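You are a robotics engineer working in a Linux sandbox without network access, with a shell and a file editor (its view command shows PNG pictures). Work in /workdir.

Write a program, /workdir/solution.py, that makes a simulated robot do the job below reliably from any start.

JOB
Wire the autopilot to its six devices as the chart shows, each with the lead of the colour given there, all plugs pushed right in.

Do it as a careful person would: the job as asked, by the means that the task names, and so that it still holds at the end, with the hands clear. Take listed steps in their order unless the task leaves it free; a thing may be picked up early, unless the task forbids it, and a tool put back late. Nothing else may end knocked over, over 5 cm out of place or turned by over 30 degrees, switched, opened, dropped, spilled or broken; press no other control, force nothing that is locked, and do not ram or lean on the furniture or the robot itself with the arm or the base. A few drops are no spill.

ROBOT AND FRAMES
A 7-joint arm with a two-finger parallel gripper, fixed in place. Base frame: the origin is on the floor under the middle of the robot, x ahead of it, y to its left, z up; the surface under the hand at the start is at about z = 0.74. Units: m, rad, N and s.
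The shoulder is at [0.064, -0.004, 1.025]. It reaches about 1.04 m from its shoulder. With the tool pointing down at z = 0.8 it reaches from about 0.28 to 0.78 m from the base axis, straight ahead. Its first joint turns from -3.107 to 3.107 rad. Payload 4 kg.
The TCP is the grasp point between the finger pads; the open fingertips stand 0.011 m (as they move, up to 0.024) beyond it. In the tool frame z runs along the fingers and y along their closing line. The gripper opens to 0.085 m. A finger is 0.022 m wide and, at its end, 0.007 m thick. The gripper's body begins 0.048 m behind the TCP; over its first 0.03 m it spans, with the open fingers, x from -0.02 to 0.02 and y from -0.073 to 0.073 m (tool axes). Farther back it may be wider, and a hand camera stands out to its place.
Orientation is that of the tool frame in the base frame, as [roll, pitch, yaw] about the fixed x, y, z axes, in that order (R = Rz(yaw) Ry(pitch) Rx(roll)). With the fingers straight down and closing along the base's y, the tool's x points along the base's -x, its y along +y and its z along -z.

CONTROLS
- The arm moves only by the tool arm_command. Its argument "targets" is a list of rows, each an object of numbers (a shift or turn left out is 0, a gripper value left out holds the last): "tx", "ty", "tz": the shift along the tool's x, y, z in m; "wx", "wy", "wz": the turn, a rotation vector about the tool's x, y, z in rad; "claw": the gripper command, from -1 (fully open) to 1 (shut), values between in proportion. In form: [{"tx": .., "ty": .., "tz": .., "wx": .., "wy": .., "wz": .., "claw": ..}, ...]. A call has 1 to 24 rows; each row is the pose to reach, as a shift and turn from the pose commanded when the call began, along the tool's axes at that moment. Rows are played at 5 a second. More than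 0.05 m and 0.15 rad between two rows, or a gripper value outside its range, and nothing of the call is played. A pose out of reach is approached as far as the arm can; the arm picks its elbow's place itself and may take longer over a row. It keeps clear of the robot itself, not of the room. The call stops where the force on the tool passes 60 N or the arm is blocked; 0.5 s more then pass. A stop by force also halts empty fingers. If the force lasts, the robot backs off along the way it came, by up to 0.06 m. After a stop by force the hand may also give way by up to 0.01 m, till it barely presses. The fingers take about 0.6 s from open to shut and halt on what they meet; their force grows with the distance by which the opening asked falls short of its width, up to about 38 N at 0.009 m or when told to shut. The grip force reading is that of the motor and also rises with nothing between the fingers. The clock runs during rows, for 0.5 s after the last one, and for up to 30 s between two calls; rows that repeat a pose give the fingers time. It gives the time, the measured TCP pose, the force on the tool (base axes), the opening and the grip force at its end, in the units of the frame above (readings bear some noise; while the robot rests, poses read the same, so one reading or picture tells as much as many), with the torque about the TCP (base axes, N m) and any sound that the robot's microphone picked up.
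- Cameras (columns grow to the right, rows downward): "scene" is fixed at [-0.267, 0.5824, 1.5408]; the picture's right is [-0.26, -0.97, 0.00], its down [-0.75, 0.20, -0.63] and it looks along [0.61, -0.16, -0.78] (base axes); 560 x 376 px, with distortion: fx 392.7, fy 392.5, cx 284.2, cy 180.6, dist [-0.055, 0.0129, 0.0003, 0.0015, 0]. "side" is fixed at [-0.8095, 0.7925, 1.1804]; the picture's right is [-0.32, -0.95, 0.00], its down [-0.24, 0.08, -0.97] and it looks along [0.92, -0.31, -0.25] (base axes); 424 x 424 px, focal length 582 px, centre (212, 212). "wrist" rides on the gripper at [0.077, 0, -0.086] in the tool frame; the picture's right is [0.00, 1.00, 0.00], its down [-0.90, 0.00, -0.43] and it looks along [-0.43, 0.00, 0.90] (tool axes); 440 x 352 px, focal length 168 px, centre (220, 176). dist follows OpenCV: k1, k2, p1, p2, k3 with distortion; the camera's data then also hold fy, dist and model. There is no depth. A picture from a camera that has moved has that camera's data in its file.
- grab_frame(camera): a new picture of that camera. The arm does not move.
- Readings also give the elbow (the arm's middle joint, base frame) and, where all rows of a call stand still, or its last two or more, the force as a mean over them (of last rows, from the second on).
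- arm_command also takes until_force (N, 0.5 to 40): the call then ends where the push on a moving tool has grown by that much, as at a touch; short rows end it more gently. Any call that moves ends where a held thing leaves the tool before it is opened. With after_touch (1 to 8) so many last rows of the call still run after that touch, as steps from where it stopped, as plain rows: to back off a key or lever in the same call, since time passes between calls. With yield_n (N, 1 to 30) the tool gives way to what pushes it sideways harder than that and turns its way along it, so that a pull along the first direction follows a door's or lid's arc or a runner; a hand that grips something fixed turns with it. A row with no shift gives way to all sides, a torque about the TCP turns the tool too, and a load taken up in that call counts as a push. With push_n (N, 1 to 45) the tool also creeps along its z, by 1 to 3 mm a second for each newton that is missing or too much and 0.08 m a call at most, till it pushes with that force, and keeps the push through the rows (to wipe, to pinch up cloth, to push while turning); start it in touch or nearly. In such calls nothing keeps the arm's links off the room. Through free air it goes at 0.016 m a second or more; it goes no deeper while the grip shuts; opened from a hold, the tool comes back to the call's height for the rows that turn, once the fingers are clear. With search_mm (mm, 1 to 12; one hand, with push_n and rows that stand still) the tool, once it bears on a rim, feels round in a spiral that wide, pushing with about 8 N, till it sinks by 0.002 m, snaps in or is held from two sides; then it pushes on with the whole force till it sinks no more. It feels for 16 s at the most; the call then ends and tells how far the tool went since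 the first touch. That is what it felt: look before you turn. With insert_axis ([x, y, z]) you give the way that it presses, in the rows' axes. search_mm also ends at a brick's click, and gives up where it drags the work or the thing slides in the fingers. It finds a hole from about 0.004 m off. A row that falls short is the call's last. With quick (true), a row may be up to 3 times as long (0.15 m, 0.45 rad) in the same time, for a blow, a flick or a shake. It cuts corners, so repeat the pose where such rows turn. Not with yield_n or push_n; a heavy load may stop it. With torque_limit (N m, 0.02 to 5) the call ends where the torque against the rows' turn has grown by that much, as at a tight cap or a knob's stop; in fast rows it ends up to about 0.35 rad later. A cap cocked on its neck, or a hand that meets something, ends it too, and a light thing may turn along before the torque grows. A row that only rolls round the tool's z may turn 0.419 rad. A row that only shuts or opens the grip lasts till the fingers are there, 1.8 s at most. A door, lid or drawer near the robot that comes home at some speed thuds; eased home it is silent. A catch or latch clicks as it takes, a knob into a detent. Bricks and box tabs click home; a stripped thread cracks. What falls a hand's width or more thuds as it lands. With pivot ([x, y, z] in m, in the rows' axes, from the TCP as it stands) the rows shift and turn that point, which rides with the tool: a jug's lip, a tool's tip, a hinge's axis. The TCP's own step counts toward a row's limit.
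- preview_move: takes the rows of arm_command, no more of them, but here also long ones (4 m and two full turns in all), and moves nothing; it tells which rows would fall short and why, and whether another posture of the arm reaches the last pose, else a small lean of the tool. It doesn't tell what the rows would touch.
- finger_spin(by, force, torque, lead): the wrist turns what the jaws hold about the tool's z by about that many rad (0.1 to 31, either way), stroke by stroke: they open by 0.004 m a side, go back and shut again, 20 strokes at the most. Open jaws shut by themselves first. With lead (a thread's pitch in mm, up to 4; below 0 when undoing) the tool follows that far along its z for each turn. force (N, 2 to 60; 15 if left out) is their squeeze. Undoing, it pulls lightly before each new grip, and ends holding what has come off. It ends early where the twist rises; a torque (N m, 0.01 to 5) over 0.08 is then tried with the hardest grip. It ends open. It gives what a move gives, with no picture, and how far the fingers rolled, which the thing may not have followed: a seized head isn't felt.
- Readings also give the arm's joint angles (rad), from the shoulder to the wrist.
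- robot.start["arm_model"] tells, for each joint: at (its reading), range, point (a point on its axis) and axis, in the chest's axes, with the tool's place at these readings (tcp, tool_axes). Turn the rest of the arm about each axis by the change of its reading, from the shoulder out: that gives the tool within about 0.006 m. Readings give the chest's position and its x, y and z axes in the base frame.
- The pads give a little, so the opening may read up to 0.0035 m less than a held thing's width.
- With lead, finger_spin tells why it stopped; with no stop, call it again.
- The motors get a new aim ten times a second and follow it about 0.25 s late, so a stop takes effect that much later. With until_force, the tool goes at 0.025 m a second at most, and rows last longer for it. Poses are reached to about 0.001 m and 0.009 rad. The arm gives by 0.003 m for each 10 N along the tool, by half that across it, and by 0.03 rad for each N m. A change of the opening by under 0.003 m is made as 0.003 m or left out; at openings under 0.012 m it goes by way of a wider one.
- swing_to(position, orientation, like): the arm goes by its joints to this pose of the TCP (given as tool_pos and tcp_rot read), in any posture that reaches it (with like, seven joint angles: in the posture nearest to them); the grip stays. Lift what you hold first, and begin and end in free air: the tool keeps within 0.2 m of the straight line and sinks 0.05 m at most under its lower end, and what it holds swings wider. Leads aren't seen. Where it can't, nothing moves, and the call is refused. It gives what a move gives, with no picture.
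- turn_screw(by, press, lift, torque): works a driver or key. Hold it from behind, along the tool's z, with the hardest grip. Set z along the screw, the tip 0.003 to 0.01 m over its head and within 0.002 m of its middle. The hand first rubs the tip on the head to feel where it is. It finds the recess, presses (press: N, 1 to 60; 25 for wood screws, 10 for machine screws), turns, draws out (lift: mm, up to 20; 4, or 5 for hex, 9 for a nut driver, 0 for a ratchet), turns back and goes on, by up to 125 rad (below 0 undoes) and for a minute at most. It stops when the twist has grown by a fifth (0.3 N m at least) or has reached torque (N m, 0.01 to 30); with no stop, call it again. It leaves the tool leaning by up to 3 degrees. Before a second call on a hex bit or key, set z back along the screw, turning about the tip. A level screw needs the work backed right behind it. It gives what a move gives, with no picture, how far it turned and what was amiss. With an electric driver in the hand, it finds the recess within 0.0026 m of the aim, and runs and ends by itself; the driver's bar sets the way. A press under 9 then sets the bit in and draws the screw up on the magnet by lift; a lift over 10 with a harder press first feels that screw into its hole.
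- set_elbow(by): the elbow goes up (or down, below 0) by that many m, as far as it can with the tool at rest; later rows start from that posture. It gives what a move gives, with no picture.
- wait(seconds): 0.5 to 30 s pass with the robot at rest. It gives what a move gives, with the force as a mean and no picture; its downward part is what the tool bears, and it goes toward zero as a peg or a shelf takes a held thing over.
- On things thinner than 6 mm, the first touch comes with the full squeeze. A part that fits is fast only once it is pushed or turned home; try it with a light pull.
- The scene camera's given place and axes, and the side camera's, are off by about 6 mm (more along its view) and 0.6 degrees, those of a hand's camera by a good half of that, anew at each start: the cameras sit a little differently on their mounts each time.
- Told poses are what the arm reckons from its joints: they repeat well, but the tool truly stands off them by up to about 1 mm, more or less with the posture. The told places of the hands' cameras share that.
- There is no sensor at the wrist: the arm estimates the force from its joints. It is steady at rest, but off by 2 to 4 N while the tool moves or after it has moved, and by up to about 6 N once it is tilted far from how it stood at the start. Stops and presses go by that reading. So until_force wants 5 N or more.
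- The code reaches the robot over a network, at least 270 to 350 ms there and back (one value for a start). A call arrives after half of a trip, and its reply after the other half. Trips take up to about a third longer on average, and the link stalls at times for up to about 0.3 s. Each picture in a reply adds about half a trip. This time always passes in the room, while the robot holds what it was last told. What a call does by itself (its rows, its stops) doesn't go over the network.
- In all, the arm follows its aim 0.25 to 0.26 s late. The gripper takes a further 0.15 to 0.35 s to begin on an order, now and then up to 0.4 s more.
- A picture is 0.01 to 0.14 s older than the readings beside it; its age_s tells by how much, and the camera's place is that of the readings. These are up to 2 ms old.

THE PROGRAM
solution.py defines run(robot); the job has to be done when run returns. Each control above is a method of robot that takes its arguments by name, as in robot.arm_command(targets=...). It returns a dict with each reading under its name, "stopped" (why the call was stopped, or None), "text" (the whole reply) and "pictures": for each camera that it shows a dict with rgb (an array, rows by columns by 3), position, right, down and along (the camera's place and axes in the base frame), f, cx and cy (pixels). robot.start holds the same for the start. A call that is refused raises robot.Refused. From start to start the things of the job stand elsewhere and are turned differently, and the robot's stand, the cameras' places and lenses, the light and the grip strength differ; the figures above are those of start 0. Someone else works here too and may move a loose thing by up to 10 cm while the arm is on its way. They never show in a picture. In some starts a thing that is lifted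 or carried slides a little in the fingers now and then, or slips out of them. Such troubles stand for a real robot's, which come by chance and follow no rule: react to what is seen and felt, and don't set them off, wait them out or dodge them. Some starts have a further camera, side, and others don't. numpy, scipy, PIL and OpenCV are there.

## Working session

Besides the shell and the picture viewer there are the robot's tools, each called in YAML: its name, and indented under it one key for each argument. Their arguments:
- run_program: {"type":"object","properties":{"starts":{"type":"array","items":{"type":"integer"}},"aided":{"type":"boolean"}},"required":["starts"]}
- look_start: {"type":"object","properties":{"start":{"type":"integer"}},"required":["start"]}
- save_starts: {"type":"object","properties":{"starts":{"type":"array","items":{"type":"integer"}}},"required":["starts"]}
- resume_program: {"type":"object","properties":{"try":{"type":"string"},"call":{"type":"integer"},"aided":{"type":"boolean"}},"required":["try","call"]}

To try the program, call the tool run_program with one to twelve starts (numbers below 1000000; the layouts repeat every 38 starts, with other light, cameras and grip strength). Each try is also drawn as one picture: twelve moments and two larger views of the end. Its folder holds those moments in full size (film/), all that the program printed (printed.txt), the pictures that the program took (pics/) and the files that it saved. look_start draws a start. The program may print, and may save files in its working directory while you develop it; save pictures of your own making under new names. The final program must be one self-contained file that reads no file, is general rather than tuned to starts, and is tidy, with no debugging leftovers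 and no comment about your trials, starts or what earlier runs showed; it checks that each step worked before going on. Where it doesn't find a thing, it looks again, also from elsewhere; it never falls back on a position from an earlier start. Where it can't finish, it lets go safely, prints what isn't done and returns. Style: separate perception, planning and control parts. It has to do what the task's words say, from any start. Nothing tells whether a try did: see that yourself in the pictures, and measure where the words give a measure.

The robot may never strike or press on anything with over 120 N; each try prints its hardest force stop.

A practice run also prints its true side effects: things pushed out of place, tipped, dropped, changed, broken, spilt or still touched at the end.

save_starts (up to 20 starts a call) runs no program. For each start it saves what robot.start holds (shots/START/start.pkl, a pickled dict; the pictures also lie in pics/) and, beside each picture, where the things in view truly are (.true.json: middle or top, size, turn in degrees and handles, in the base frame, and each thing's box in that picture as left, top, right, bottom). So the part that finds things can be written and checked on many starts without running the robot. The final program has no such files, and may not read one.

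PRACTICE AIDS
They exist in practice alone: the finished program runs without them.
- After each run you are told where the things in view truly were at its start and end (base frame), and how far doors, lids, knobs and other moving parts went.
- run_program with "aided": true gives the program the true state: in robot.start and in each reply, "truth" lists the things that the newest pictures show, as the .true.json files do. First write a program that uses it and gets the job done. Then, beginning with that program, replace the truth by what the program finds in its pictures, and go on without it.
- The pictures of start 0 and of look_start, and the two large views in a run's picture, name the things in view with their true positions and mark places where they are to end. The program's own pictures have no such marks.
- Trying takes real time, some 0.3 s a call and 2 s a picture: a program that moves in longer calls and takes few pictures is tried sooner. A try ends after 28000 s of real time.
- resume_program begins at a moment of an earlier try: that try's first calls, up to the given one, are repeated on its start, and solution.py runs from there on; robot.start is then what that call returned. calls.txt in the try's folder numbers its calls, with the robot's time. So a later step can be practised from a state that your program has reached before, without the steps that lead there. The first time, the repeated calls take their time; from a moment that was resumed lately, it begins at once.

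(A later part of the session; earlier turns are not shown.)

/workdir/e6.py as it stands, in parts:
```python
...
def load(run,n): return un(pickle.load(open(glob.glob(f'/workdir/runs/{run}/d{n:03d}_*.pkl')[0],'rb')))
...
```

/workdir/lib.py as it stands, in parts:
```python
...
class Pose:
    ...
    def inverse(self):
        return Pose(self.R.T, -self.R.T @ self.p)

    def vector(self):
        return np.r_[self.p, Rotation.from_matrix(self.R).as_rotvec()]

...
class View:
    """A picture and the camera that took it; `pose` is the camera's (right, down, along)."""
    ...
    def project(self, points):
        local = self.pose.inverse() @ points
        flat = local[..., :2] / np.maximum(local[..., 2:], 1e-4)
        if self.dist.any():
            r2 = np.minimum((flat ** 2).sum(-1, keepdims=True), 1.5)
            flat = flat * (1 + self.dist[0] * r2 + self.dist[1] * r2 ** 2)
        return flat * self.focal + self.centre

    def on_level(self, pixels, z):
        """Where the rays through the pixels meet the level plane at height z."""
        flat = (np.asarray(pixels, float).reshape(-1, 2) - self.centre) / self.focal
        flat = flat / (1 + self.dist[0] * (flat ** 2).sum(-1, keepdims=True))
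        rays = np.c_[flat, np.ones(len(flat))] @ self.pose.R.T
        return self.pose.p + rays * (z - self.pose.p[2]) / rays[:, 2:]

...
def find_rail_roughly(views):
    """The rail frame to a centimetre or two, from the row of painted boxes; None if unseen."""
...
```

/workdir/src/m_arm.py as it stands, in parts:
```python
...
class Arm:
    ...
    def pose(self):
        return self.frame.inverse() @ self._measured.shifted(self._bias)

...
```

```bash
cd /workdir; cat src/f_leads.py dbg.py lg.py
```

```text
# ---------------------------------------------------------------- perception: the leads

@dataclass
class Plug:
    """A loose plug: the middle of its body, the way its pin points, and how far that is above level."""
    colour: str
    p: np.ndarray
    heading: float
    width: float
    score: float
    pitch: float = 0.0

    @property
    def level_pose(self):
        return Pose.level(*self.p, self.heading)

    @property
    def pose(self):
        return self.level_pose @ Pose.from_vector([0, 0, 0, self.pitch, 0, 0])

    @property
    def spot(self):
        return np.array([*self.p[:2], self.heading, self.p[2], self.pitch])


def hand_mask(lens, gap):
    """The pixels that the hand hides; `lens` is a view whose camera is given in the tool frame."""
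    mask = np.zeros(lens.rgb.shape[:2], np.uint8)
    for side in (-1, 1):
        corners = []
        for height in (0.0, 0.022, 0.036, 0.052, 0.07):
            x, y = hand_girth(height, gap)
            corners += [[a, side * b, tip_depth(gap) - height] for a in (-x, x) for b in (gap / 2, y + 0.15 * height)]
        cv2.fillConvexPoly(mask, cv2.convexHull(np.int32(np.round(lens.project(corners)))), 1)
    mask[270:] = 1
    return ndimage.binary_dilation(mask, iterations=3)


def surroundings(image, size):
    """The median about each pixel, for values from 0 to 2.5."""
    return cv2.medianBlur(np.uint8(np.clip(image * 100, 0, 255)), size).astype(np.float32) / 100


def hue_maps(hue, saturation):
    """How much each pixel has each lead's hue."""
    return {colour: ramp(hue_distance(hue, centre), width + 2, width - 2)
            * ramp(saturation, 0.12, 0.42 if colour == "green" else 0.6)
            for colour, (centre, width) in HUES.items()}


def lead_maps(view):
    """For each lead's colour, how much each pixel stands out in it; NaN where the hand hides the table."""
    table = grid(np.arange(-0.34, 0.34, 0.005), np.arange(-0.26, -0.01, 0.005), [0])
    rgb = view.rgb / np.nanmedian(view.sample(np.where(view.hidden[..., None], np.nan, view.rgb), table, np.nan), 0)
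    hue, saturation, _ = cv2.split(cv2.cvtColor(rgb.astype(np.float32), cv2.COLOR_RGB2HSV))
    backdrop = np.maximum(surroundings(saturation * ~view.hidden, 61) - 0.08, 0)
    maps = hue_maps(hue, saturation - backdrop)
    pale = rgb.min(2)
    coloured = sum(hue_maps(hue, saturation).values()) > 0.2
    ground = surroundings(np.where(coloured | view.hidden, 1, pale), 41)
    maps["white"] = ramp(pale / np.maximum(ground, 0.6), 1.06, 1.24) * ~coloured
    return {colour: np.where(view.hidden, np.nan, m).astype(np.float32) for colour, m in maps.items()}


def plug_outline(width):
    """A plug's outline from above: points, outward normals, and the half height or the radius there."""
    a, b, c = width / 2, PLUG_LENGTH / 2, 5 * MM
    rows = [[side * a, t * b, side, 0, c, 0] for side in (-1, 1) for t in (-0.7, -0.35, 0, 0.35, 0.7)]
    rows += [[t * a, b, 0, 1, c, 0] for t in (-0.5, -0.2, 0.2, 0.5)] + [[t * a, -b, 0, -1, c, 0] for t in (-0.85, 0.85)]
    rows += [[0, -b - back * MM, side, 0, 0, radius * MM] for side in (-1, 1)
             for back, radius in ((4, 3.3), (7, 3.3), (11, 2.2), (14, 2.2))]
    x, y, nx, ny, half_height, radius = np.array(rows).T
    return np.c_[x, y, 0 * x], np.c_[nx, ny, 0 * x], half_height[:, None], radius[:, None]


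def plug_score(views, colour, width, spots):
    """How well a plug at each of the spots (u, v, heading, z, pitch) matches the outline of its colour."""
    def laid(points):
        along = points[:, 1, None] * np.stack([-np.sin(spots[:, 2]), np.cos(spots[:, 2]), 0 * spots[:, 2]], -1)[:, None]
        pitch = spots[:, 4, None, None]
        return placed(points, spots[:, :3]) + (np.cos(pitch) - 1) * along \
            + (spots[:, 3, None, None] + points[:, 1, None] * np.sin(pitch)) * UP

    edge, normal, half_height, radius = plug_outline(width)
    solid = np.r_[grid([-width / 4, width / 4], np.array([-7.5, 0, 7.5]) * MM, [0]),
                  grid([0], -np.array([16.5, 19.5, 22.5, 26.5]) * MM, [0]), grid([0], np.array([19.5, 23.5]) * MM, [0])]
    weights = np.repeat([0.2 / 6, 0.2 / 4, -0.1 / 2], [6, 4, 2])
    edge, solid, normal = laid(edge), laid(solid), placed(normal, spots[:, :3] * [0, 0, 1])
    scores = []
    for view in views:
        image, margin = view.leads[colour], max(1.2 * MM, 1.3 * view.pose.p[2] / view.focal[0])
        slope = ((view.pose.p - edge) * normal).sum(-1, keepdims=True) / view.pose.p[2]
        outline = edge - UP * np.clip(slope * 10, -1, 1) * half_height + normal * radius * np.hypot(1, slope)
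        inner, outer, body = (view.sample(image, points, np.nan)
                              for points in (outline - margin * normal, outline + margin * normal, solid))
        scores.append(0.6 * (inner - outer).mean(-1) + body @ weights)
    scores = np.array(scores)
    return np.nansum(scores, 0) / (np.isfinite(scores).sum(0) + 0.1)


def resting_height(pitch):
    """The height of the middle of a pitched plug whose lowest edge is on the table."""
    return PLUG_HEIGHT / 2 * np.cos(pitch) + PLUG_LENGTH / 2 * np.abs(np.sin(pitch))


def fit_plug(views, colour, width, spot, free=3):
    """The plug that fits best near a spot (u, v, heading, z, pitch), of which the first `free` may change."""
    def score(x):
        spots = np.c_[x, np.tile(spot[free:], (len(x), 1))]
        afloat = spots[:, 3] - resting_height(spots[:, 4])
        unlikely = 0.2 * np.tanh(afloat / (2 * MM)) - 500 * np.minimum(afloat, 0) if free > 3 else 0
        return 10 * plug_score(views, colour, width, spots) - unlikely

    x, best = climb(score, spot[:free], [2 * MM, 2 * MM, 0.15, 2 * MM, 0.1][:free])
    u, v, heading, z, pitch = np.r_[x, spot[free:]]
    return Plug(colour, np.array([u, v, z]), wrapped(heading), width, best / 10, pitch)


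def measure_plug(views, plug):
    """A plug with its height and the dip of its pin fitted too; within the doubt of the fit it counts as lying flat."""
    plug = max((fit_plug(views, plug.colour, plug.width, np.r_[plug.spot[:3], resting_height(pitch), pitch], 5)
                for pitch in (0, -0.2)), key=lambda fitted: fitted.score)
    pitch = plug.pitch * ramp(plug.pitch, -0.06, -0.11)
    z = plug.p[2] if plug.p[2] > resting_height(plug.pitch) + 2.5 * MM else resting_height(pitch)
    return fit_plug(views, plug.colour, plug.width, np.r_[plug.spot[:3], z, pitch])


def find_plugs(views, colour, width, area):
    """The plugs of a colour that lie within an area (least u, least v, most u, most v), the clearest first."""
    us, vs = np.arange(area[0], area[2], 2 * MM), np.arange(area[1], area[3], 2 * MM)
    cells = grid(us, vs, [PLUG_HEIGHT / 2])
    seen = np.array([view.sample(view.leads[colour], cells, np.nan) for view in views])
    plan = (np.nansum(seen, 0) / (np.isfinite(seen).sum(0) + 0.01)).reshape(len(us), len(vs))
    blob = ndimage.gaussian_filter(plan, 2.5) - ndimage.gaussian_filter(plan, 10)
    peaks = np.flatnonzero((blob == ndimage.maximum_filter(blob, 5)) & (blob > 0.15))
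    peaks = peaks[np.argsort(-blob.ravel()[peaks])[:10]]
    tries = grid(*[np.arange(-9, 9.1, 3) * MM] * 2, np.radians(np.arange(0, 360, 15)), [0], [0])
    spots = np.concatenate([tries + [u, v, 0, z, 0] for u, v, z in cells[peaks]] or [np.zeros((0, 5))])
    scores = plug_score(views, colour, width, spots)
    plugs = []
    while len(plugs) < 3 and len(spots) and scores.max() > 0.3:
        spot = spots[scores.argmax()]
        plug = fit_plug(views, colour, width, spot)
        if all(np.linalg.norm(plug.p - other.p) > 0.011 for other in plugs):
            plugs.append(plug)
        inside = np.abs(plug.pose.inverse() @ spots[:, [0, 1, 3]])[:, :2] < [0.009, 0.02]
        apart = ~inside.all(1) & (np.linalg.norm(spots[:, :2] - spot[:2], axis=1) > 0.005)
        spots, scores = spots[apart], scores[apart]
    return sorted(plugs, key=lambda plug: -plug.score)


def pixel_kinds(view, points):
    """What each point's pixel shows: the number of a lead's colour, BARE or UNSEEN."""
    maps = np.array([view.leads[colour] for colour in COLOURS])
    kinds = np.where(view.hidden, UNSEEN, np.where(maps.sum(0) > 0.4, maps.argmax(0), BARE)).astype(np.int8)
    return ndimage.map_coordinates(kinds, view.project(points).T[::-1], order=0, cval=UNSEEN)


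def accounted_for(view, points, kinds, known_points, known_kinds):
    """Which of the points show in the pixels of known points of their own colour."""
    def where(points, kinds):
        columns, rows = np.clip(np.round(view.project(points)), 0, np.array(view.hidden.shape[::-1]) - 1).astype(int).T
        return kinds, rows, columns

    taken = np.zeros((len(COLOURS), *view.hidden.shape), bool)
    taken[where(known_points, known_kinds)] = True
    return ndimage.binary_dilation(taken, np.ones((1, 3, 3)))[where(points, kinds)]


def lead_points(views, middle, reach, hanging):
    """Points on the middle lines of all leads within `reach` of a place, and their colours.

    They are the middles of upright runs of cells that no view shows to be empty. A run off
    the table counts only if two views show it apart from what lies on the table, and high up
    only for the colours of the leads that are `hanging` from a socket.
    """
    cells = grid(*[np.arange(c - reach, c + reach, 1.5 * MM) for c in middle[:2]], np.arange(-0.008, 0.07, 2 * MM))
    seen = np.array([pixel_kinds(view, cells) for view in views])
    votes = np.array([(seen == kind).sum(0) for kind in range(UNSEEN + 1)])
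    filled = np.flatnonzero((votes[BARE] == 0) & (votes[:BARE].max(0) >= 2) & (votes[UNSEEN] <= len(views) - 3)
                            & (cells[:, 1] < -3 * MM))
    cells, kinds = cells[filled], votes[:BARE, filled].argmax(0)
    first = (np.diff(filled, prepend=-2) > 1) | (np.diff(kinds, prepend=-1) != 0) | (np.diff(cells[:, 2], prepend=1) < 0)
    run = np.cumsum(first) - 1
    points = (cells[first] + cells[np.roll(first, -1)]) / 2
    lying = cells[first, 2] < 5 * MM
    low = lying[run] & (np.abs(cells[:, 2] - PLUG_HEIGHT / 2) < 7 * MM)
    apart = sum((pixel_kinds(view, points) == kinds[first]) & ~accounted_for(view, points, kinds[first], cells[low], kinds[low])
                for view in views)
    points[points[:, 2] < 4.2 * MM, 2] = CORD_RADIUS
    colours = np.array(COLOURS)[kinds[first]]
    real = (lying | (apart >= 2)) & ((points[:, 2] < 0.02) | np.isin(colours, hanging) & (points[:, 1] < -PLUG_LENGTH))
    real[real] = cKDTree(points[real]).query_ball_point(points[real], 6 * MM, return_length=True) >= 8
    return points[real], colours[real]


def table_points(views):
    """Points on all leads as if they lay flat, each from the nearest view, and their colours."""
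    cells = grid(np.arange(*TABLE_AREA[::2], 2 * MM), np.arange(*TABLE_AREA[1::2], 2 * MM), [CORD_RADIUS])
    seen = np.array([pixel_kinds(view, cells) for view in views])
    distances = np.array([np.linalg.norm(cells - view.pose.p, axis=1) for view in views])
    kinds = seen[np.argmin(distances + (seen == UNSEEN), 0), np.arange(len(cells))]
    return cells[kinds < BARE], np.array(COLOURS)[kinds[kinds < BARE]]


def trace_cord(points, start):
    """Level frames, a step apart, along the cord that the points show; they face back to where it starts."""
    nodes = np.r_[[start], points]
    tree = cKDTree(nodes)
    hops = tree.sparse_distance_matrix(tree, 0.035, output_type="coo_matrix")
    length = np.nan_to_num(dijkstra(hops, indices=0), posinf=0)
    hops.data += 5 * np.maximum(hops.data - 4 * MM, 0)
    effort, before = dijkstra(hops, indices=0, return_predecessors=True)
    end = np.argmax(2 * length - effort)
    path = [end if length[end] > 0.04 else length.argmax()]
    while path[-1]:
        path.append(before[path[-1]])
    path = nodes[path[::-1]]
    arc = np.r_[0, np.cumsum(np.linalg.norm(np.diff(path, axis=0), axis=1))]
    if arc[-1] < 3 * CORD_STEP:
        return []
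    line = np.array([np.interp(np.arange(0, arc[-1], CORD_STEP), arc, values) for values in path.T]).T
    line = np.array([np.mean([place, *nodes[near]], 0) for place, near in zip(line, tree.query_ball_point(line, 6 * MM))])
    onward = ndimage.gaussian_filter1d(np.gradient(line, axis=0), 1.2, axis=0)
    return [Pose.level(*place, np.arctan2(du, -dv)) for place, (du, dv, _) in zip(line, onward)]


def guess_plugs(points, colour, width, known_end):
    """Where a plug that cannot be made out should be: at the far end of its cord, if that shows."""
    points = points[(points[:, 1] < -PLUG_LENGTH) & (points[:, 1] > -0.28)]
    starts = points[np.argsort(np.linalg.norm(points - known_end, axis=1))[:200:40]]
    ends = [end for start in starts for end in trace_cord(points, start)[-1:]]
    ends.sort(key=lambda end: np.linalg.norm(end.p - known_end))
    return [Plug(colour, end.p + UP * 4.5 * MM, wrapped(end.vector()[5] + np.pi), width, 0.0) for end in ends[-1:]]


class Site:
    """What lies round a plug: its cord, and points on all leads. Places on its lead count from the end of its boot."""

    def __init__(self, plug, points, colours):
        self.plug, self.points, self.colours = plug, points, colours
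        x, y, z = (plug.pose.inverse() @ points).T
        same = colours == plug.colour
        body = same & (np.abs(x) < plug.width / 2 + 2.5 * MM) & (np.abs(y) < PLUG_LENGTH / 2 + 4 * MM)
        pin = (colours == "white") & (np.abs(x) < plug.width / 2 + 1 * MM) & (y > 0) & (z < 6 * MM) \
            & (y < PLUG_LENGTH / 2 + PIN_LENGTH + 2 * MM)
        self.cord = trace_cord(points[same & ~body], plug.pose @ [0, -BOOT_END, 0])
        places = np.arange(-9, len(self.cord)) * CORD_STEP
        line = np.array([plug.pose @ [0, -BOOT_END - place, 0] for place in places[:9]] + [at.p for at in self.cord])
        distance, nearest = cKDTree(line[8:] * [1, 1, 0.3]).query(points * [1, 1, 0.3])
        self.along = np.where(same & (distance < 6 * MM), places[8:][nearest], np.inf)
        self.along[body | pin] = -3 * CORD_STEP
        distance, nearest = cKDTree(line[:, :2]).query(points[:, :2])
        self.crossings = places[nearest][(distance < 3.5 * MM) & (np.abs(self.along - places[nearest]) > 0.04)]

    def obstacles(self, along=0.0):
        """The points of everything but the lead's own stretch about a place along its cord."""
        return self.points[np.abs(self.along - along) > 0.03]

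    def burden(self, first, last):
        """How likely it is, from 0 to 1, that lifting a stretch of the lead takes another cord up with it."""
        apart = np.maximum(first - self.crossings, self.crossings - last)
        return ramp(np.sort(np.r_[apart, [1] * 3])[2], 0.028, 0.012)


def seated_plug(socket, colour):
    return Plug(colour, np.array([socket.u, -PLUG_LENGTH / 2, SOCKET_Z]), 0.0, socket.plug_width, 0.0)


def plug_in_socket(views, socket, colour):
    """The plug of that colour as it sits in a socket; its score is low if there is none."""
    spots = grid([socket.u], -PLUG_LENGTH / 2 - np.arange(-2, PIN_LENGTH / MM) * MM, [0], [SOCKET_Z], [0])
    nearest = sorted(views, key=lambda view: abs(view.pose.p[0] - socket.u))[:2]
    scores = plug_score(nearest, colour, socket.plug_width, spots)
    return fit_plug(nearest, colour, socket.plug_width, spots[scores.argmax()], 2)


def standing_out(plugs):
    """The sockets whose plug does not show well, or stands out of the line that the others make."""
    u, v = np.array([plug.p[:2] for plug in plugs.values()]).T
    proud = np.polyval(siegelslopes(v, u), u) - v
    return [socket for (socket, plug), out in zip(plugs.items(), proud) if out > 2.2 * MM or plug.score < SEEN_IN_SOCKET]


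import pickle  # DBG
np.set_printoptions(precision=2, suppress=True, linewidth=200, legacy='1.25')  # DBG
_N = [0]  # DBG
def log(*a, quiet=False):  # DBG
    with open('log.txt', 'a') as f: print(*a, file=f)  # DBG
def _plain(x):  # DBG
    if isinstance(x, View): return ('View', np.uint8(x.rgb * 255 + .5), x.pose.R, x.pose.p, x.focal, x.centre, np.packbits(x.hidden))  # DBG
    if isinstance(x, (Pose, Plug, Socket)): return (type(x).__name__, dict(x.__dict__))  # DBG
    if isinstance(x, (list, tuple)): return [_plain(y) for y in x]  # DBG
    return x  # DBG
def dump(name, x):  # DBG
    _N[0] += 1; pickle.dump(_plain(x), open(f'd{_N[0]:03d}_{name}.pkl', 'wb')); log(f'      [d{_N[0]:03d}_{name}]')  # DBG
def true_plug(arm, plug):  # DBG
    best = None  # DBG
    for t in arm.last.get('truth') or []:  # DBG
        if 'plug' in t['name']:  # DBG
            p = plug.level_pose.inverse() @ (arm.frame.inverse() @ np.array(t['centre'])) - [0, 0.0045, 0]  # DBG
            if best is None or np.linalg.norm(p) < np.linalg.norm(best[0]): best = (p, t)  # DBG
    return f"TRUE {np.round(best[0] * 1e3, 1)} T{best[1]['tilt'] - 90} y{np.degrees(wrapped(np.radians(best[1]['yaw']) - arm.frame.vector()[5] - plug.heading)):.0f}" if best and np.linalg.norm(best[0]) < 0.03 else ''  # DBG
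import sys,re,glob
# usage: lg.py RUN|NNN [all|f|codes] [t0 t1]
runs=[sys.argv[1]] if '_' in sys.argv[1] else [r[5:] for r in sorted(glob.glob(f'runs/{sys.argv[1]}_*'))]
mode=sys.argv[2] if len(sys.argv)>2 else ''
lo=float(sys.argv[3]) if len(sys.argv)>3 else 0
hi=float(sys.argv[4]) if len(sys.argv)>4 else 1e9
def nums(l): return [float(x) for x in re.findall(r'-?\d+\.?\d*(?:e[-+]?\d+)?',l)]
def v(x,d=0): return ','.join(f'{a:.{d}f}' for a in x)
for run in runs:
    t=open(f'runs/{run}/log.txt').read(); B=t.split('== ')[1:]; codes=''; rows=[]
    for b in B:
        L=b.splitlines(); ok='relaxed' in b; h=L[0].split()
        out=[f"{h[0]} {h[1]}{'AB'[h[2]=='1']}"]
        tries=b.count('   push 6 ')
        code=('U' if 'unplug' in b else '.' if tries==1 else str(tries)) if ok else 'I' if '   push' in b else 'C' if 'carried' in b else 'B' if 'put back' in b else 'r' if '  over' in b else 't' if 'touched' in b else 'a' if '  to [' in b else 'p' if '  pull' in b else 'u' if 'unplug' in b else 'e' if '  gap 0.0\n' in b else 'g' if '  gap' in b else 'R' if 'cannot reach' in b else 'm' if 'again' in b else 'x'
        codes+=code; last=None
        for l in L[1:]:
            s=l.strip(); n=nums(s); T=s[s.index('TRUE'):] if 'TRUE' in s else ''
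            if T: k=nums(T); T=f' true({v(k[:3])} T{k[3]:.0f} y{k[4]:.0f})'
            if '_inspect]' in s: out.append(f'#{int(s[2:5])}')
            elif s.startswith('inspect'): out.append(f'{v(n[:3])} h{n[3]:.1f}'+(f' p{n[4]*57.3:.0f}' if abs(n[4])>.02 else '')+(f' s{n[5]:.2f}' if n[5]<.6 else '')+(T if T and (code!='.' or abs(k[4])>9) else ''))
            elif s.startswith('landing'): out.append(f'L({v(n[:2])} {"><"[n[2]<0]} c{n[3]:.1f})')
            elif s.startswith('grasp'): out.append(f'f{n[0]:.1f}'+(f' b{n[1]:.1f}' if n[1] else ''))
            elif s.startswith('take'):
                if 'firm' not in s or n[-1]>=3: out.append(s[5:])
            elif s.startswith('again'):
                if code=='m': out.append(f'again {v(n[:2])} s{n[-1]}')
            elif s.startswith('gap'):
                if not ok: out.append(f'gap{n[0]*1e3:.1f}')
            elif s.startswith('to ['): out.append(f'to {v(n[:2])} h{n[2]/1e3:.1f}')
            elif s.startswith('pull'): out.append(f'pull {v(n[:2])}')
            elif s.startswith('push'):
                if code!='.': out.append(('| ' if n[0]==6 else '')+f'{n[2]:.1f}/{-n[5]:.0f}')
            elif s.startswith('before'):
                if code!='.': out.append('before'+T)
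            elif s.startswith('carried'):
                if 'False' in s or code=='C': out.append(f'carried {s.split()[1]} gap{n[-1]*1e3:.1f}')
            elif s.startswith('stop'): out.append('F' if 'as was asked' in s else 'STOP:'+s[5:65])
            elif s.startswith('held back'): out.append(f'HELD {v(n[:3])} F{v(n[3:6])}')
            elif s.startswith('touched'): out.append(f'touched {n[2]:.0f}')
            elif s.startswith('~'):
                if s.count('snap')!=1 or 'pop' in s or 'thud' in s: out.append(s[10:].replace("']",'').replace(' False',''))
            elif s.startswith(('!','cannot','posture','lag','put back','unplug','press','refused')): out.append(s[:36])
            elif 'follow' in s: out.append('follow')
        special=any(o.startswith(('!','HELD','lag','STOP','posture')) or 'pop' in o or 'thud' in o for o in out)
        if lo<=float(h[0][:-1])<=hi and (mode=='all' or (mode=='f' and (code!='.' or special)) or (mode not in('','all','f') and (code in mode or (special and '!' in mode)))): rows.append(' '.join(out)+(' OK' if ok else ''))
    print(run,codes,B[-1].split()[0] if B else '',open(f'runs/{run}/printed.txt').read().strip()[-90:].replace('\n',' '))
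    for r in rows: print('  ',r)
```

```bash
cd /workdir; ls runs | tail -30; cat t_kin.py | head -60; python3 lg.py 019 codes; python3 lg.py 016 codes; python3 lg.py 018 codes
```

```text
010_start31
010_start36
010_start4
010_start6
010_start7
010_start9
011_start5
012_start5
013_start0
013_start22
013_start5
013_start9
014_start9
015_start0
015_start22
015_start5
015_start9
016_start0
016_start12
016_start17
016_start22
016_start31
016_start4
016_start5
016_start9
017_start5
018_start5
019_start31
019_start4
019_start9
import pickle, numpy as np
from scipy.spatial.transform import Rotation as Rot
from scipy.optimize import least_squares
from base import tool_rot
np.set_printoptions(precision=3,suppress=True,linewidth=170)
def fk(st,q,elbow=False):
    m=st['arm_model']; p=np.array(m['tcp']); R=np.array(m['tool_axes']).T; e=np.array(m['point'][3])
    for i in range(6,-1,-1):
        a=np.array(m['axis'][i]); T=Rot.from_rotvec(a/np.linalg.norm(a)*(q[i]-m['at'][i])).as_matrix(); c=np.array(m['point'][i])
        p=c+T@(p-c); R=T@R
        if i<3: e=c+T@(e-c)
    A=np.array(st['chest axes']).T
    return (A@p+st['chest position'],A@R)+((A@e+st['chest position'],) if elbow else ())
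def ik(st,p,R,q0,q3):
    def r(q):
        P,Q=fk(st,q); return np.r_[(P-p)*3,Rot.from_matrix(Q@R.T).as_rotvec(),q[2]-q3]
    s=least_squares(r,q0); return s.x,s.cost
if __name__=='__main__':
    q=np.array([0,.4,0,1.3,0,1.4,0])
    for s in range(0,38,3):
        st=pickle.load(open(f'shots/{s}/start.pkl','rb'))
        print(s,np.array(st['joint angles']),np.array(st['chest position']),fk(st,q)[0],np.array(st['tool_pos']),fk(st,q)[1][:,0])
    st=pickle.load(open(f'shots/0/start.pkl','rb'))
    for q3 in (-.6,.6):
      for r,z,t,y in ((.5,1.15,.0,0),(.5,.95,.2,0),(.38,.77,.15,0),(.5,.77,.15,0),(.5,.77,.15,1.2),(.5,.77,.15,-1.2),(.65,.8,.2,0),(.78,.8,.2,0),(.82,.8,.3,0),(.5,.85,.6,0)):
        q,c=ik(st,np.array([r,0,z]),tool_rot([np.cos(y),np.sin(y)],t),np.array([0,.6,q3,1.5,-np.sign(q3)*2.6,-1,0]),q3)
        print(q3,(r,z,t,y),q,round(c,6),fk(st,q,1)[2])
019_start31 ....ggII..rC..r.I... 1831s attempts 20
019_start4 ..B.a...B...a.rgBBBB 1527s Not done: no more leads can be found. Still without a plug: RECEIVER, port C.
019_start9 BBBBBBr..gr..BB.x.BBBRRBBx 2116s ny attempts failed. Still without a plug: RECEIVER, BUZZER, RADIO, port B, port C, port D.
016_start0 000000p0xxxp00a0a0papa0 1051s attempts 23
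016_start12 000000aa0ppptaaa000p0ttpeppp0 1401s attempts 29
   1216s orangeA #91 -53,-15,6 h1.1 s0.44 true(-1,10,-0 T0 y3) f1.2 b-9.5 follow follow gap0.0
016_start17 000a000attap0p0p0a0paIa0p0 1210s attempts 26
016_start22 0000a00000a00pampaaaaaaaaI0 1263s attempts 27
016_start31 000paaaa000pp000pa0eea0xxxxgIaa 1318s Not done: too many attempts failed. Still without a plug: port C.
   938s whiteA #65 -267,-39,6 h1.0 true(-0,4,-1 T0 y-0) f0.0 b-7.0 follow gap0.0
   978s whiteA #68 -267,-39,6 h1.0 true(-0,1,-1 T0 y-0) f1.2 b-7.0 gap0.0
016_start4 a0gaII0xxxaaa0p000pepaa0ax 1319s many attempts failed. Still without a plug: BUZZER, RADIO, port A, port B, port C, port E.
   995s whiteA #68 -42,-175,6 h2.5 s0.00 f0.0 b-4.5 gap0.0
016_start5 00000000aa0p0a000 838s attempts 17
016_start9    RECEIVER, BUZZER, RADIO, AIRSPEED, POWER, port A, port B, port C, port D, port E, port F.Traceback (most recent call last):
  File "/workdir/lg.py", line 13, in <module>
    out=[f"{h[0]} {h[1]}{'AB'[h[2]=='1']}"]
                   ~^^^
IndexError: list index out of range
```

View /workdir/start0/pics/000_side.png

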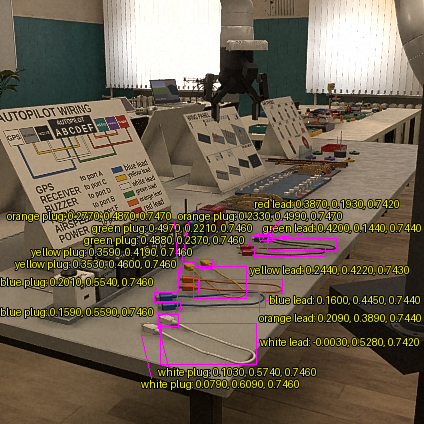

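```bash
cd /workdir; grep -h "stop\|lag" runs/019_start9/log.txt | grep -v "as was asked" | head -40 | cut -c1-230; ls runs/019_start9/film | head -30; python3 - <<'E'
import pickle,numpy as np
np.set_printoptions(precision=3,suppress=True,linewidth=170)
st=pickle.load(open('shots/9/start.pkl','rb'))
m=st['arm_model']
for k in m: print(k, np.array(m[k]))
print(st['chest position'],st['chest axes'])
print(st['text'][:1500])
E
```

```text
  lag [-210.45   11.56 -135.08   62.2  -322.11    3.52] [ 1.93  0.59  1.3   1.36  2.6  -1.18  0.09]
  stop None [-210.66   11.49 -135.06   62.2  -321.11    3.49] [ 1.93  0.59  1.3   1.36  2.6  -1.18  0.09]
  lag [-210.3    71.46 -134.63   62.2  -321.11    3.49] [ 1.93  0.59  1.3   1.36  2.6  -1.18  0.09]
  stop None [-210.3    71.46 -134.63   62.2  -321.11    3.49] [ 1.93  0.59  1.3   1.36  2.6  -1.18  0.09]
  lag [-120.92   41.46 -110.18   61.9   -71.19   -4.27] [ 1.93  0.59  1.3   1.36  2.6  -1.18  0.09]
  stop None [-120.92   41.46 -110.18   61.9   -71.19   -4.27] [ 1.93  0.59  1.3   1.36  2.6  -1.18  0.09]
  lag [ -0.8   -8.09   0.12  13.98  -0.89 101.95] [ 1.9   0.68  1.89  1.22  2.33 -1.96  0.73]
  stop None [ -0.94  -8.01   0.64  16.07  -0.79 102.95] [ 1.9   0.69  1.89  1.22  2.33 -1.96  0.73]
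  lag [-13.74  -2.65   1.82  -6.36  -0.7  -70.2 ] [ 1.89  0.69  1.95  1.25  2.46 -1.97 -0.53]
  stop None [-13.92  -2.79   1.74  -8.29   1.37 -70.2 ] [ 1.89  0.69  1.95  1.25  2.46 -1.97 -0.53]
  lag [-16.37  -7.56   2.33  -4.93  -0.73 -92.09] [ 1.98  0.26  1.32  1.31  2.97 -1.71 -1.  ]
  stop None [-16.51  -7.62   2.25  -4.93  -0.73 -92.09] [ 1.98  0.26  1.33  1.31  2.97 -1.71 -1.  ]
  lag [ 18.8   21.04  -2.76  11.01   1.2  146.65] [ 1.97  0.2   1.34  1.35  3.01 -1.67 -0.81]
  stop None [ 18.91  21.25  -2.67  11.01   1.2  146.65] [ 1.97  0.2   1.34  1.35  3.01 -1.67 -0.81]
  lag [  5.05   0.2   33.1   24.79 -12.81 179.84] [ 1.93  0.71  1.66  1.77  2.51 -1.32 -0.37]
  stop None [  4.96   0.    33.22  26.79 -12.63 179.86] [ 1.93  0.71  1.66  1.77  2.51 -1.32 -0.37]
  lag [  4.8    1.34  32.09  26.25 -12.63 185.05] [ 1.93  0.71  1.66  1.77  2.51 -1.32 -0.37]
  stop None [  4.84   1.24  32.29  28.67 -13.41 187.04] [ 1.93  0.71  1.66  1.77  2.51 -1.32 -0.37]
  lag [ 0.54 -0.57 27.21 -2.66  4.66 -5.82] [ 1.93  0.71  1.66  1.77  2.51 -1.33 -0.38]
  stop None [ 0.42 -0.55 27.13 -0.66  4.66 -5.83] [ 1.93  0.71  1.66  1.77  2.51 -1.33 -0.38]
  lag [  2.78  -0.15  26.28  16.32  -1.55 168.35] [ 1.91  0.69  1.73  1.65  2.49 -1.5  -0.22]
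  stop None [  2.78  -0.05  26.38  16.32  -1.55 168.35] [ 1.91  0.69  1.73  1.65  2.49 -1.49 -0.23]
  lag [  2.81   0.21  20.59  18.32  -2.36 131.68] [ 1.91  0.7   1.74  1.64  2.48 -1.52 -0.18]
  stop None [  3.07  -0.16  20.77  16.32  -2.49 131.67] [ 1.91  0.7   1.74  1.64  2.48 -1.51 -0.18]
  lag [-0.31 -0.   13.26  0.89  1.09  3.7 ] [ 1.91  0.7   1.74  1.63  2.49 -1.53 -0.29]
  stop None [-0.31  0.1  13.16  0.89  1.09  3.7 ] [ 1.91  0.7   1.74  1.63  2.49 -1.53 -0.29]
  lag [-7.11 -0.2  27.17  4.42 -5.17 39.43] [ 1.93  0.59  1.33  1.21  2.57 -1.64 -0.07]
  stop None [-7.16 -0.27 27.38  3.71 -5.19 40.43] [ 1.93  0.59  1.33  1.21  2.57 -1.64 -0.07]
  lag [-6.45  1.64 23.33  1.92  4.45 35.44] [ 1.92  0.58  1.32  1.19  2.57 -1.66 -0.07]
  stop None [-6.71  1.37 23.66  1.92  4.45 35.44] [ 1.92  0.58  1.32  1.19  2.57 -1.66 -0.07]
  lag [-17.75 -22.31   1.85   2.1   -3.     5.03] [ 1.72  0.53  0.35  1.94  2.95 -0.63 -0.49]
  stop None [-17.91 -22.74   1.67   2.1   -3.     5.03] [ 1.72  0.53  0.35  1.94  2.95 -0.63 -0.49]
  lag [-3.75  4.05 -0.31  1.6  -1.    0.05] [ 1.98  0.67  0.67  1.77  2.66 -0.79 -0.31]
  stop None [-4.14  4.05  0.04  3.6  -1.    0.05] [ 1.98  0.68  0.67  1.77  2.66 -0.79 -0.32]
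  stop stopped in row 2: the arm was blocked (arm near the robot's body); the commanded pose is now the measured one [   2.37   -0.22   20.43  -17.21    4.14 -158.7 ] [ 1.7   0.41  0.37  1.12  3.01 -1.54 -0.13]
  stop stopped in row 1: the arm was blocked (arm near the robot's body); the commanded pose is now the measured one [   3.41   -0.04   34.68  -29.5    -2.73 -284.55] [ 1.7   0.4   0.38  1.18  2.99 -1.48  0.01]
  lag [ 3.45 -6.79 -2.33 -3.99 42.99  2.72] [ 1.9   1.18  0.56  0.72  3.04 -0.97 -0.92]
  stop None [ 3.4  -6.72 -2.54 -3.99 42.99  2.72] [ 1.9   1.18  0.56  0.72  3.04 -0.97 -0.92]
  lag [-4.89 -6.62 36.39 23.34  7.6  78.48] [ 1.92  0.65  0.74  0.78  2.73 -1.52 -0.7 ]
  stop None [-5.18 -6.73 36.66 25.59  7.5  79.43] [ 1.92  0.65  0.74  0.77  2.73 -1.53 -0.7 ]
00_0s.png
01_49s.png
02_98s.png
03_204s.png
04_327s.png
05_511s.png
06_704s.png
07_868s.png
08_1077s.png
09_1475s.png
10_1816s.png
11_2133s.png
at [ 1.581  0.142 -0.024  1.474  0.003  1.525  1.538]
range [[-3.054  3.054]
 [-2.199  2.199]
 [-3.054  3.054]
 [ 0.035  2.531]
 [-3.054  3.054]
 [-2.042  2.042]
 [-3.054  3.054]]
point [[ 0.06   0.    -0.128]
 [ 0.065  0.     0.   ]
 [ 0.071  0.03   0.208]
 [ 0.065  0.059  0.416]
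 [ 0.051  0.267  0.407]
 [ 0.048  0.373  0.402]
 [ 0.047  0.373  0.235]]
axis [[ 0.     0.     1.   ]
 [-1.    -0.01   0.   ]
 [ 0.001 -0.142 -0.99 ]
 [-0.999 -0.034  0.003]
 [ 0.034 -0.998  0.045]
 [-0.999 -0.034  0.   ]
 [ 0.     0.     1.   ]]
slides [False False False False False False False]
tcp [0.047 0.373 0.093]
tool_axes [[-1.    -0.001  0.   ]
 [-0.001  1.     0.   ]
 [ 0.     0.    -1.   ]]
[-0.0, -0.0, 1.0248] [[1.0, 0.0002, 0.0], [-0.0002, 1.0, 0.0], [0.0, 0.0, 1.0]]
t: 0.0
tool_pos: [0.0475, 0.373, 1.1175]
tcp_rot: [3.141, 0.0, -3.14]
wrist_force: [0.0, 0.0, 0.0]
moment: [0.0, 0.0, 0.0]
finger_gap: 0.0852
grasp_force: 0.1
joint angles: [1.581, 0.141, -0.024, 1.475, 0.003, 1.525, 1.538]
elbow: [0.0651, 0.0599, 1.441]
chest position: [-0.0, -0.0, 1.0248]
chest axes: [[1.0, 0.0002, 0.0], [-0.0002, 1.0, 0.0], [0.0, 0.0, 1.0]]
```

View /workdir/runs/019_start9/film/04_327s.png

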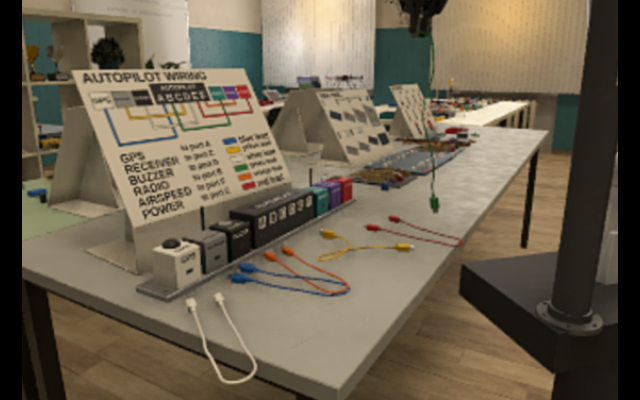

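```bash
cd /workdir; cat > t40.py <<'E'
import pickle,numpy as np,json,glob
np.set_printoptions(precision=2,suppress=True,linewidth=170)
import lib
for s in range(38):
    st=pickle.load(open(f'shots/{s}/start.pkl','rb'))
    rail=lib.find_rail_roughly([lib.View(p) for p in st['pictures'].values()])
    sh=np.array(st['chest position'])+[0.06,0,0]
    d=rail@[0,-0.15,0]-sh
    print(s,'bear',round(np.arctan2(d[1],d[0]),2),'railyaw',round(rail.vector()[5]+np.pi/2,2),'sh',(rail.inverse()@sh)[:2],'q1',st['joint angles'][0], 'cam',np.array(st['pictures']['scene']['position']))
E
python3 t40.py
```

```text
0 bear 1.07 railyaw 0.79 sh [ 0.12 -0.58] q1 0.738 cam [-0.27  0.58  1.54]
1 bear 0.83 railyaw 0.79 sh [ 0.02 -0.63] q1 1.491 cam [ 0.47 -0.29  1.49]
2 bear 0.85 railyaw 0.78 sh [ 0.03 -0.57] q1 0.927 cam [0.41 0.04 1.71]
3 bear 0.53 railyaw 0.82 sh [-0.14 -0.61] q1 1.019 cam [ 0.47 -0.33  1.5 ]
4 bear 1.08 railyaw 0.78 sh [ 0.14 -0.61] q1 1.419 cam [-0.32  0.75  1.36]
5 bear -0.04 railyaw 0.04 sh [-0.03 -0.5 ] q1 0.218 cam [ 0.16 -0.53  1.53]
6 bear 0.94 railyaw 0.82 sh [ 0.06 -0.62] q1 0.522 cam [-0.23  0.72  1.42]
7 bear 0.39 railyaw 0.01 sh [ 0.14 -0.5 ] q1 0.098 cam [0.05 0.97 1.68]
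8 bear 1.06 railyaw 0.8 sh [ 0.13 -0.63] q1 1.168 cam [-0.36  0.84  1.18]
9 bear 1.1 railyaw 0.8 sh [ 0.13 -0.56] q1 1.581 cam [-0.54  0.66  1.09]
10 bear 1.16 railyaw 0.79 sh [ 0.18 -0.62] q1 1.077 cam [ 0.4  -0.23  1.4 ]
11 bear 1.19 railyaw 0.8 sh [ 0.17 -0.58] q1 0.911 cam [-0.26  0.8   1.53]
12 bear 0.36 railyaw 0.03 sh [ 0.12 -0.51] q1 0.476 cam [ 0.3  -0.04  1.74]
13 bear -0.18 railyaw -0.03 sh [-0.05 -0.5 ] q1 0.831 cam [0.03 0.72 1.08]
14 bear 0.97 railyaw 0.83 sh [ 0.06 -0.57] q1 0.576 cam [-0.43  0.67  1.12]
15 bear 0.86 railyaw 0.8 sh [ 0.03 -0.58] q1 0.391 cam [-0.31  0.48  1.45]
16 bear 0.73 railyaw 0.83 sh [-0.04 -0.57] q1 0.255 cam [-0.28  0.58  1.4 ]
17 bear -0.99 railyaw -0.79 sh [-0.1  -0.65] q1 -1.567 cam [0.38 0.28 1.36]
18 bear -0.15 railyaw 0.04 sh [-0.08 -0.6 ] q1 -0.803 cam [ 0.25 -0.19  1.71]
19 bear 1.09 railyaw 0.83 sh [ 0.11 -0.58] q1 1.484 cam [-0.45  0.68  1.18]
20 bear 0.85 railyaw 0.8 sh [ 0.03 -0.63] q1 1.337 cam [0.33 0.22 1.76]
21 bear 0.99 railyaw 0.76 sh [ 0.09 -0.56] q1 1.644 cam [-0.43  0.67  1.09]
22 bear 0.95 railyaw 0.8 sh [ 0.08 -0.69] q1 2.307 cam [-0.17  0.51  1.55]
23 bear 0.96 railyaw 0.79 sh [ 0.09 -0.66] q1 1.496 cam [-0.08  0.69  1.64]
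24 bear 0.42 railyaw 0.02 sh [ 0.17 -0.56] q1 0.752 cam [-0.05  0.78  1.17]
25 bear 0.84 railyaw 0.79 sh [ 0.02 -0.62] q1 1.014 cam [-0.25  0.47  1.46]
26 bear 0.54 railyaw 0.79 sh [-0.12 -0.62] q1 0.75 cam [ 0.58 -0.49  1.39]
27 bear 0.94 railyaw 0.79 sh [ 0.08 -0.67] q1 0.585 cam [-0.13  0.88  1.38]
28 bear 1.13 railyaw 0.79 sh [ 0.17 -0.63] q1 1.197 cam [-0.5   0.53  1.23]
29 bear 1.18 railyaw 0.78 sh [ 0.18 -0.58] q1 1.133 cam [-0.41  0.61  1.4 ]
30 bear 0.87 railyaw 0.8 sh [ 0.03 -0.57] q1 1.122 cam [-0.43  0.43  1.21]
31 bear 0.34 railyaw 0.02 sh [ 0.12 -0.51] q1 0.911 cam [0.19 0.16 1.72]
32 bear -0.04 railyaw 0.0 sh [-0.02 -0.51] q1 0.873 cam [ 0.06 -0.42  1.58]
33 bear 1.06 railyaw 0.8 sh [ 0.12 -0.61] q1 1.606 cam [ 0.47 -0.23  1.42]
34 bear 1.17 railyaw 0.86 sh [ 0.14 -0.57] q1 0.92 cam [-0.47  0.79  1.12]
35 bear -0.07 railyaw 0.0 sh [-0.03 -0.52] q1 -0.426 cam [-0.03  0.5   1.43]
36 bear -1.06 railyaw -0.81 sh [-0.09 -0.52] q1 0.307 cam [0.48 0.45 1.14]
37 bear 0.96 railyaw 0.83 sh [ 0.05 -0.57] q1 1.005 cam [-0.41  0.35  1.34]
```

```bash
cd /workdir; python3 - <<'E'
import pickle,numpy as np
from PIL import Image,ImageDraw
ims=[]
for s in range(38):
    st=pickle.load(open(f'shots/{s}/start.pkl','rb'))
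    for k,p in st['pictures'].items():
        if k=='wrist': continue
        import lib
        v=lib.View(p); px=v.project(np.array([[0.06,0,0.9]]))[0]; h,w=p['rgb'].shape[:2]
        loc=v.pose.inverse()@np.array([0.06,0,0.9])
        if loc[2]>0 and -20<px[0]<w+20 and -20<px[1]<h+20:
            im=Image.fromarray(np.uint8(p['rgb'])); d=ImageDraw.Draw(im); d.ellipse([px[0]-3,px[1]-3,px[0]+3,px[1]+3],fill='red'); d.text((4,4),f'{s} {k} {np.round(v.pose.p,2)}',fill='yellow')
            ims.append(im.resize((400,int(400*h/w))))
print(len(ims))
W=Image.new('RGB',(1600,900))
for i,im in enumerate(ims[:12]): W.paste(im,((i%4)*400,(i//4)*300))
W.save('v/a.png')
E
```

```text
37
```

View /workdir/v/a.png

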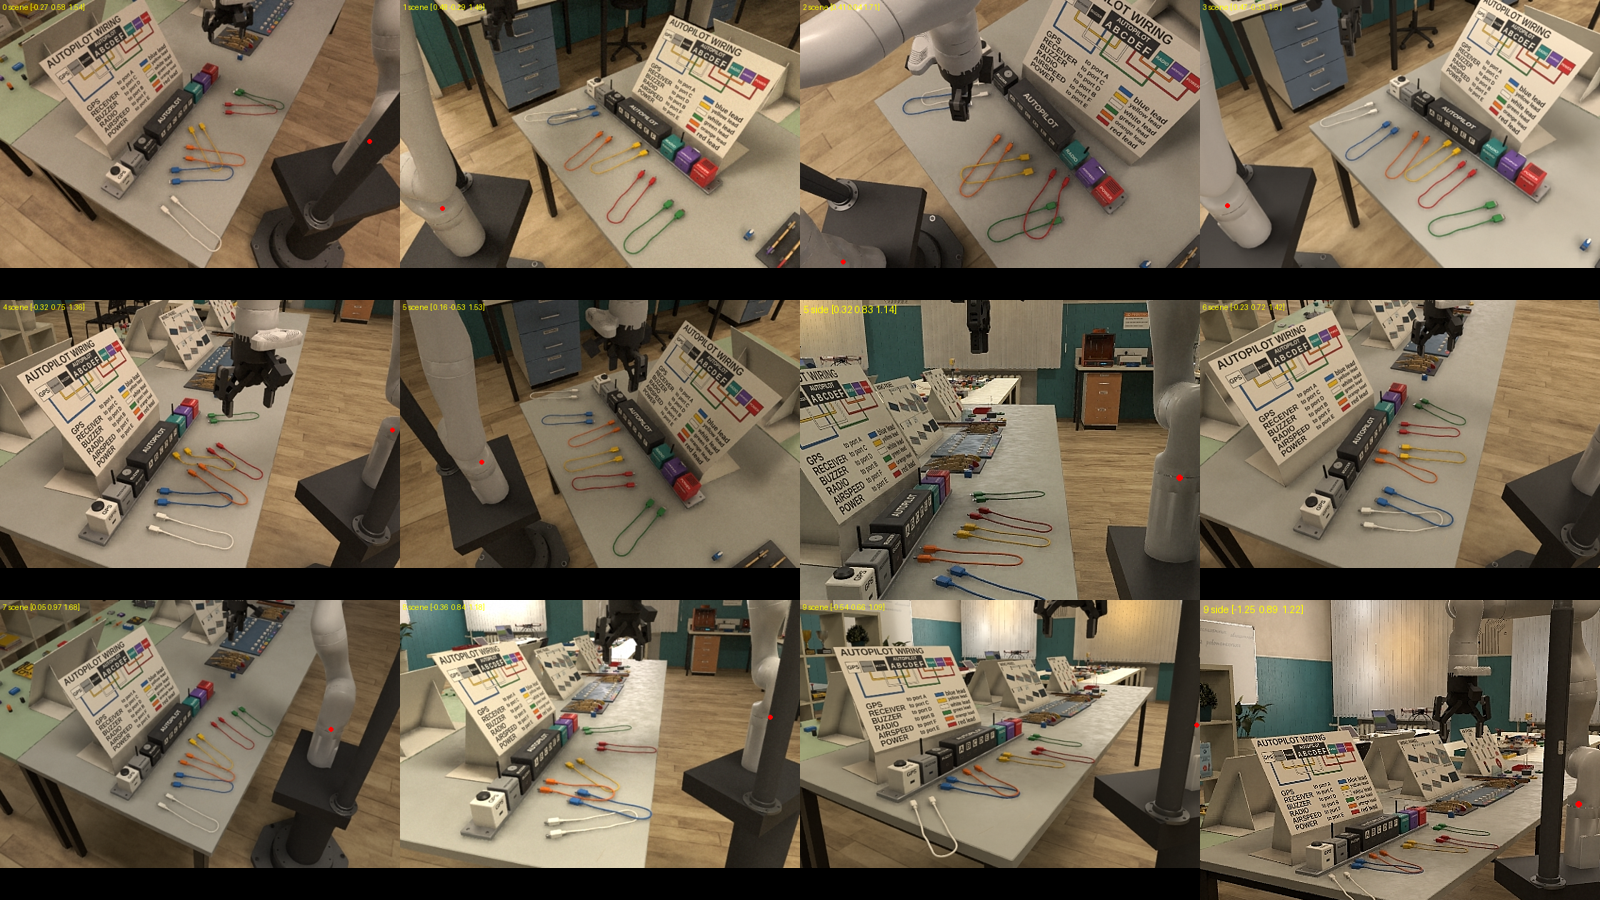

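```bash
cd /workdir; python3 - <<'E'
import pickle,numpy as np,lib
np.set_printoptions(precision=3,suppress=True)
# flange centres read off the mosaic (400 px wide tiles)
obs=[(0,'scene',(317,212)),(2,'scene',(50,196)),(7,'scene',(345,203)),(8,'scene',(352,204)),(9,'scene',(365,205)),(9,'side',(360,272)),(4,'scene',(365,229))]
A=[];b=[]
for s,k,px in obs:
    st=pickle.load(open(f'shots/{s}/start.pkl','rb')); p=st['pictures'][k]; v=lib.View(p); w=p['rgb'].shape[1]
    q=np.array(px)*w/400
    print(s,k,v.on_level(q,0.745), st['chest position'])
    d=(v.on_level(q,0.745)[0]-v.pose.p); d/=np.linalg.norm(d); M=np.eye(3)-np.outer(d,d); A.append(M); b.append(M@v.pose.p)
print(np.linalg.lstsq(np.vstack(A),np.concatenate(b),rcond=None))
E
```

```text
0 scene [[-0.044  0.172  0.745]] [0.0, -0.0001, 1.0247]
2 scene [[-0.034  0.165  0.745]] [-0.0, 0.0, 1.0247]
7 scene [[-0.057  0.15   0.745]] [-0.0001, 0.0002, 1.0248]
8 scene [[-0.05   0.21   0.745]] [-0.0, -0.0, 1.0248]
9 scene [[-0.028  0.149  0.745]] [-0.0, -0.0, 1.0248]
9 side [[-0.039  0.111  0.745]] [-0.0, -0.0, 1.0248]
4 scene [[-0.067  0.19   0.745]] [-0.0, 0.0, 1.0249]
(array([-0.047,  0.16 ,  0.739]), array([0.004]), np.int32(3), array([2.612, 2.359, 1.271]))
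```

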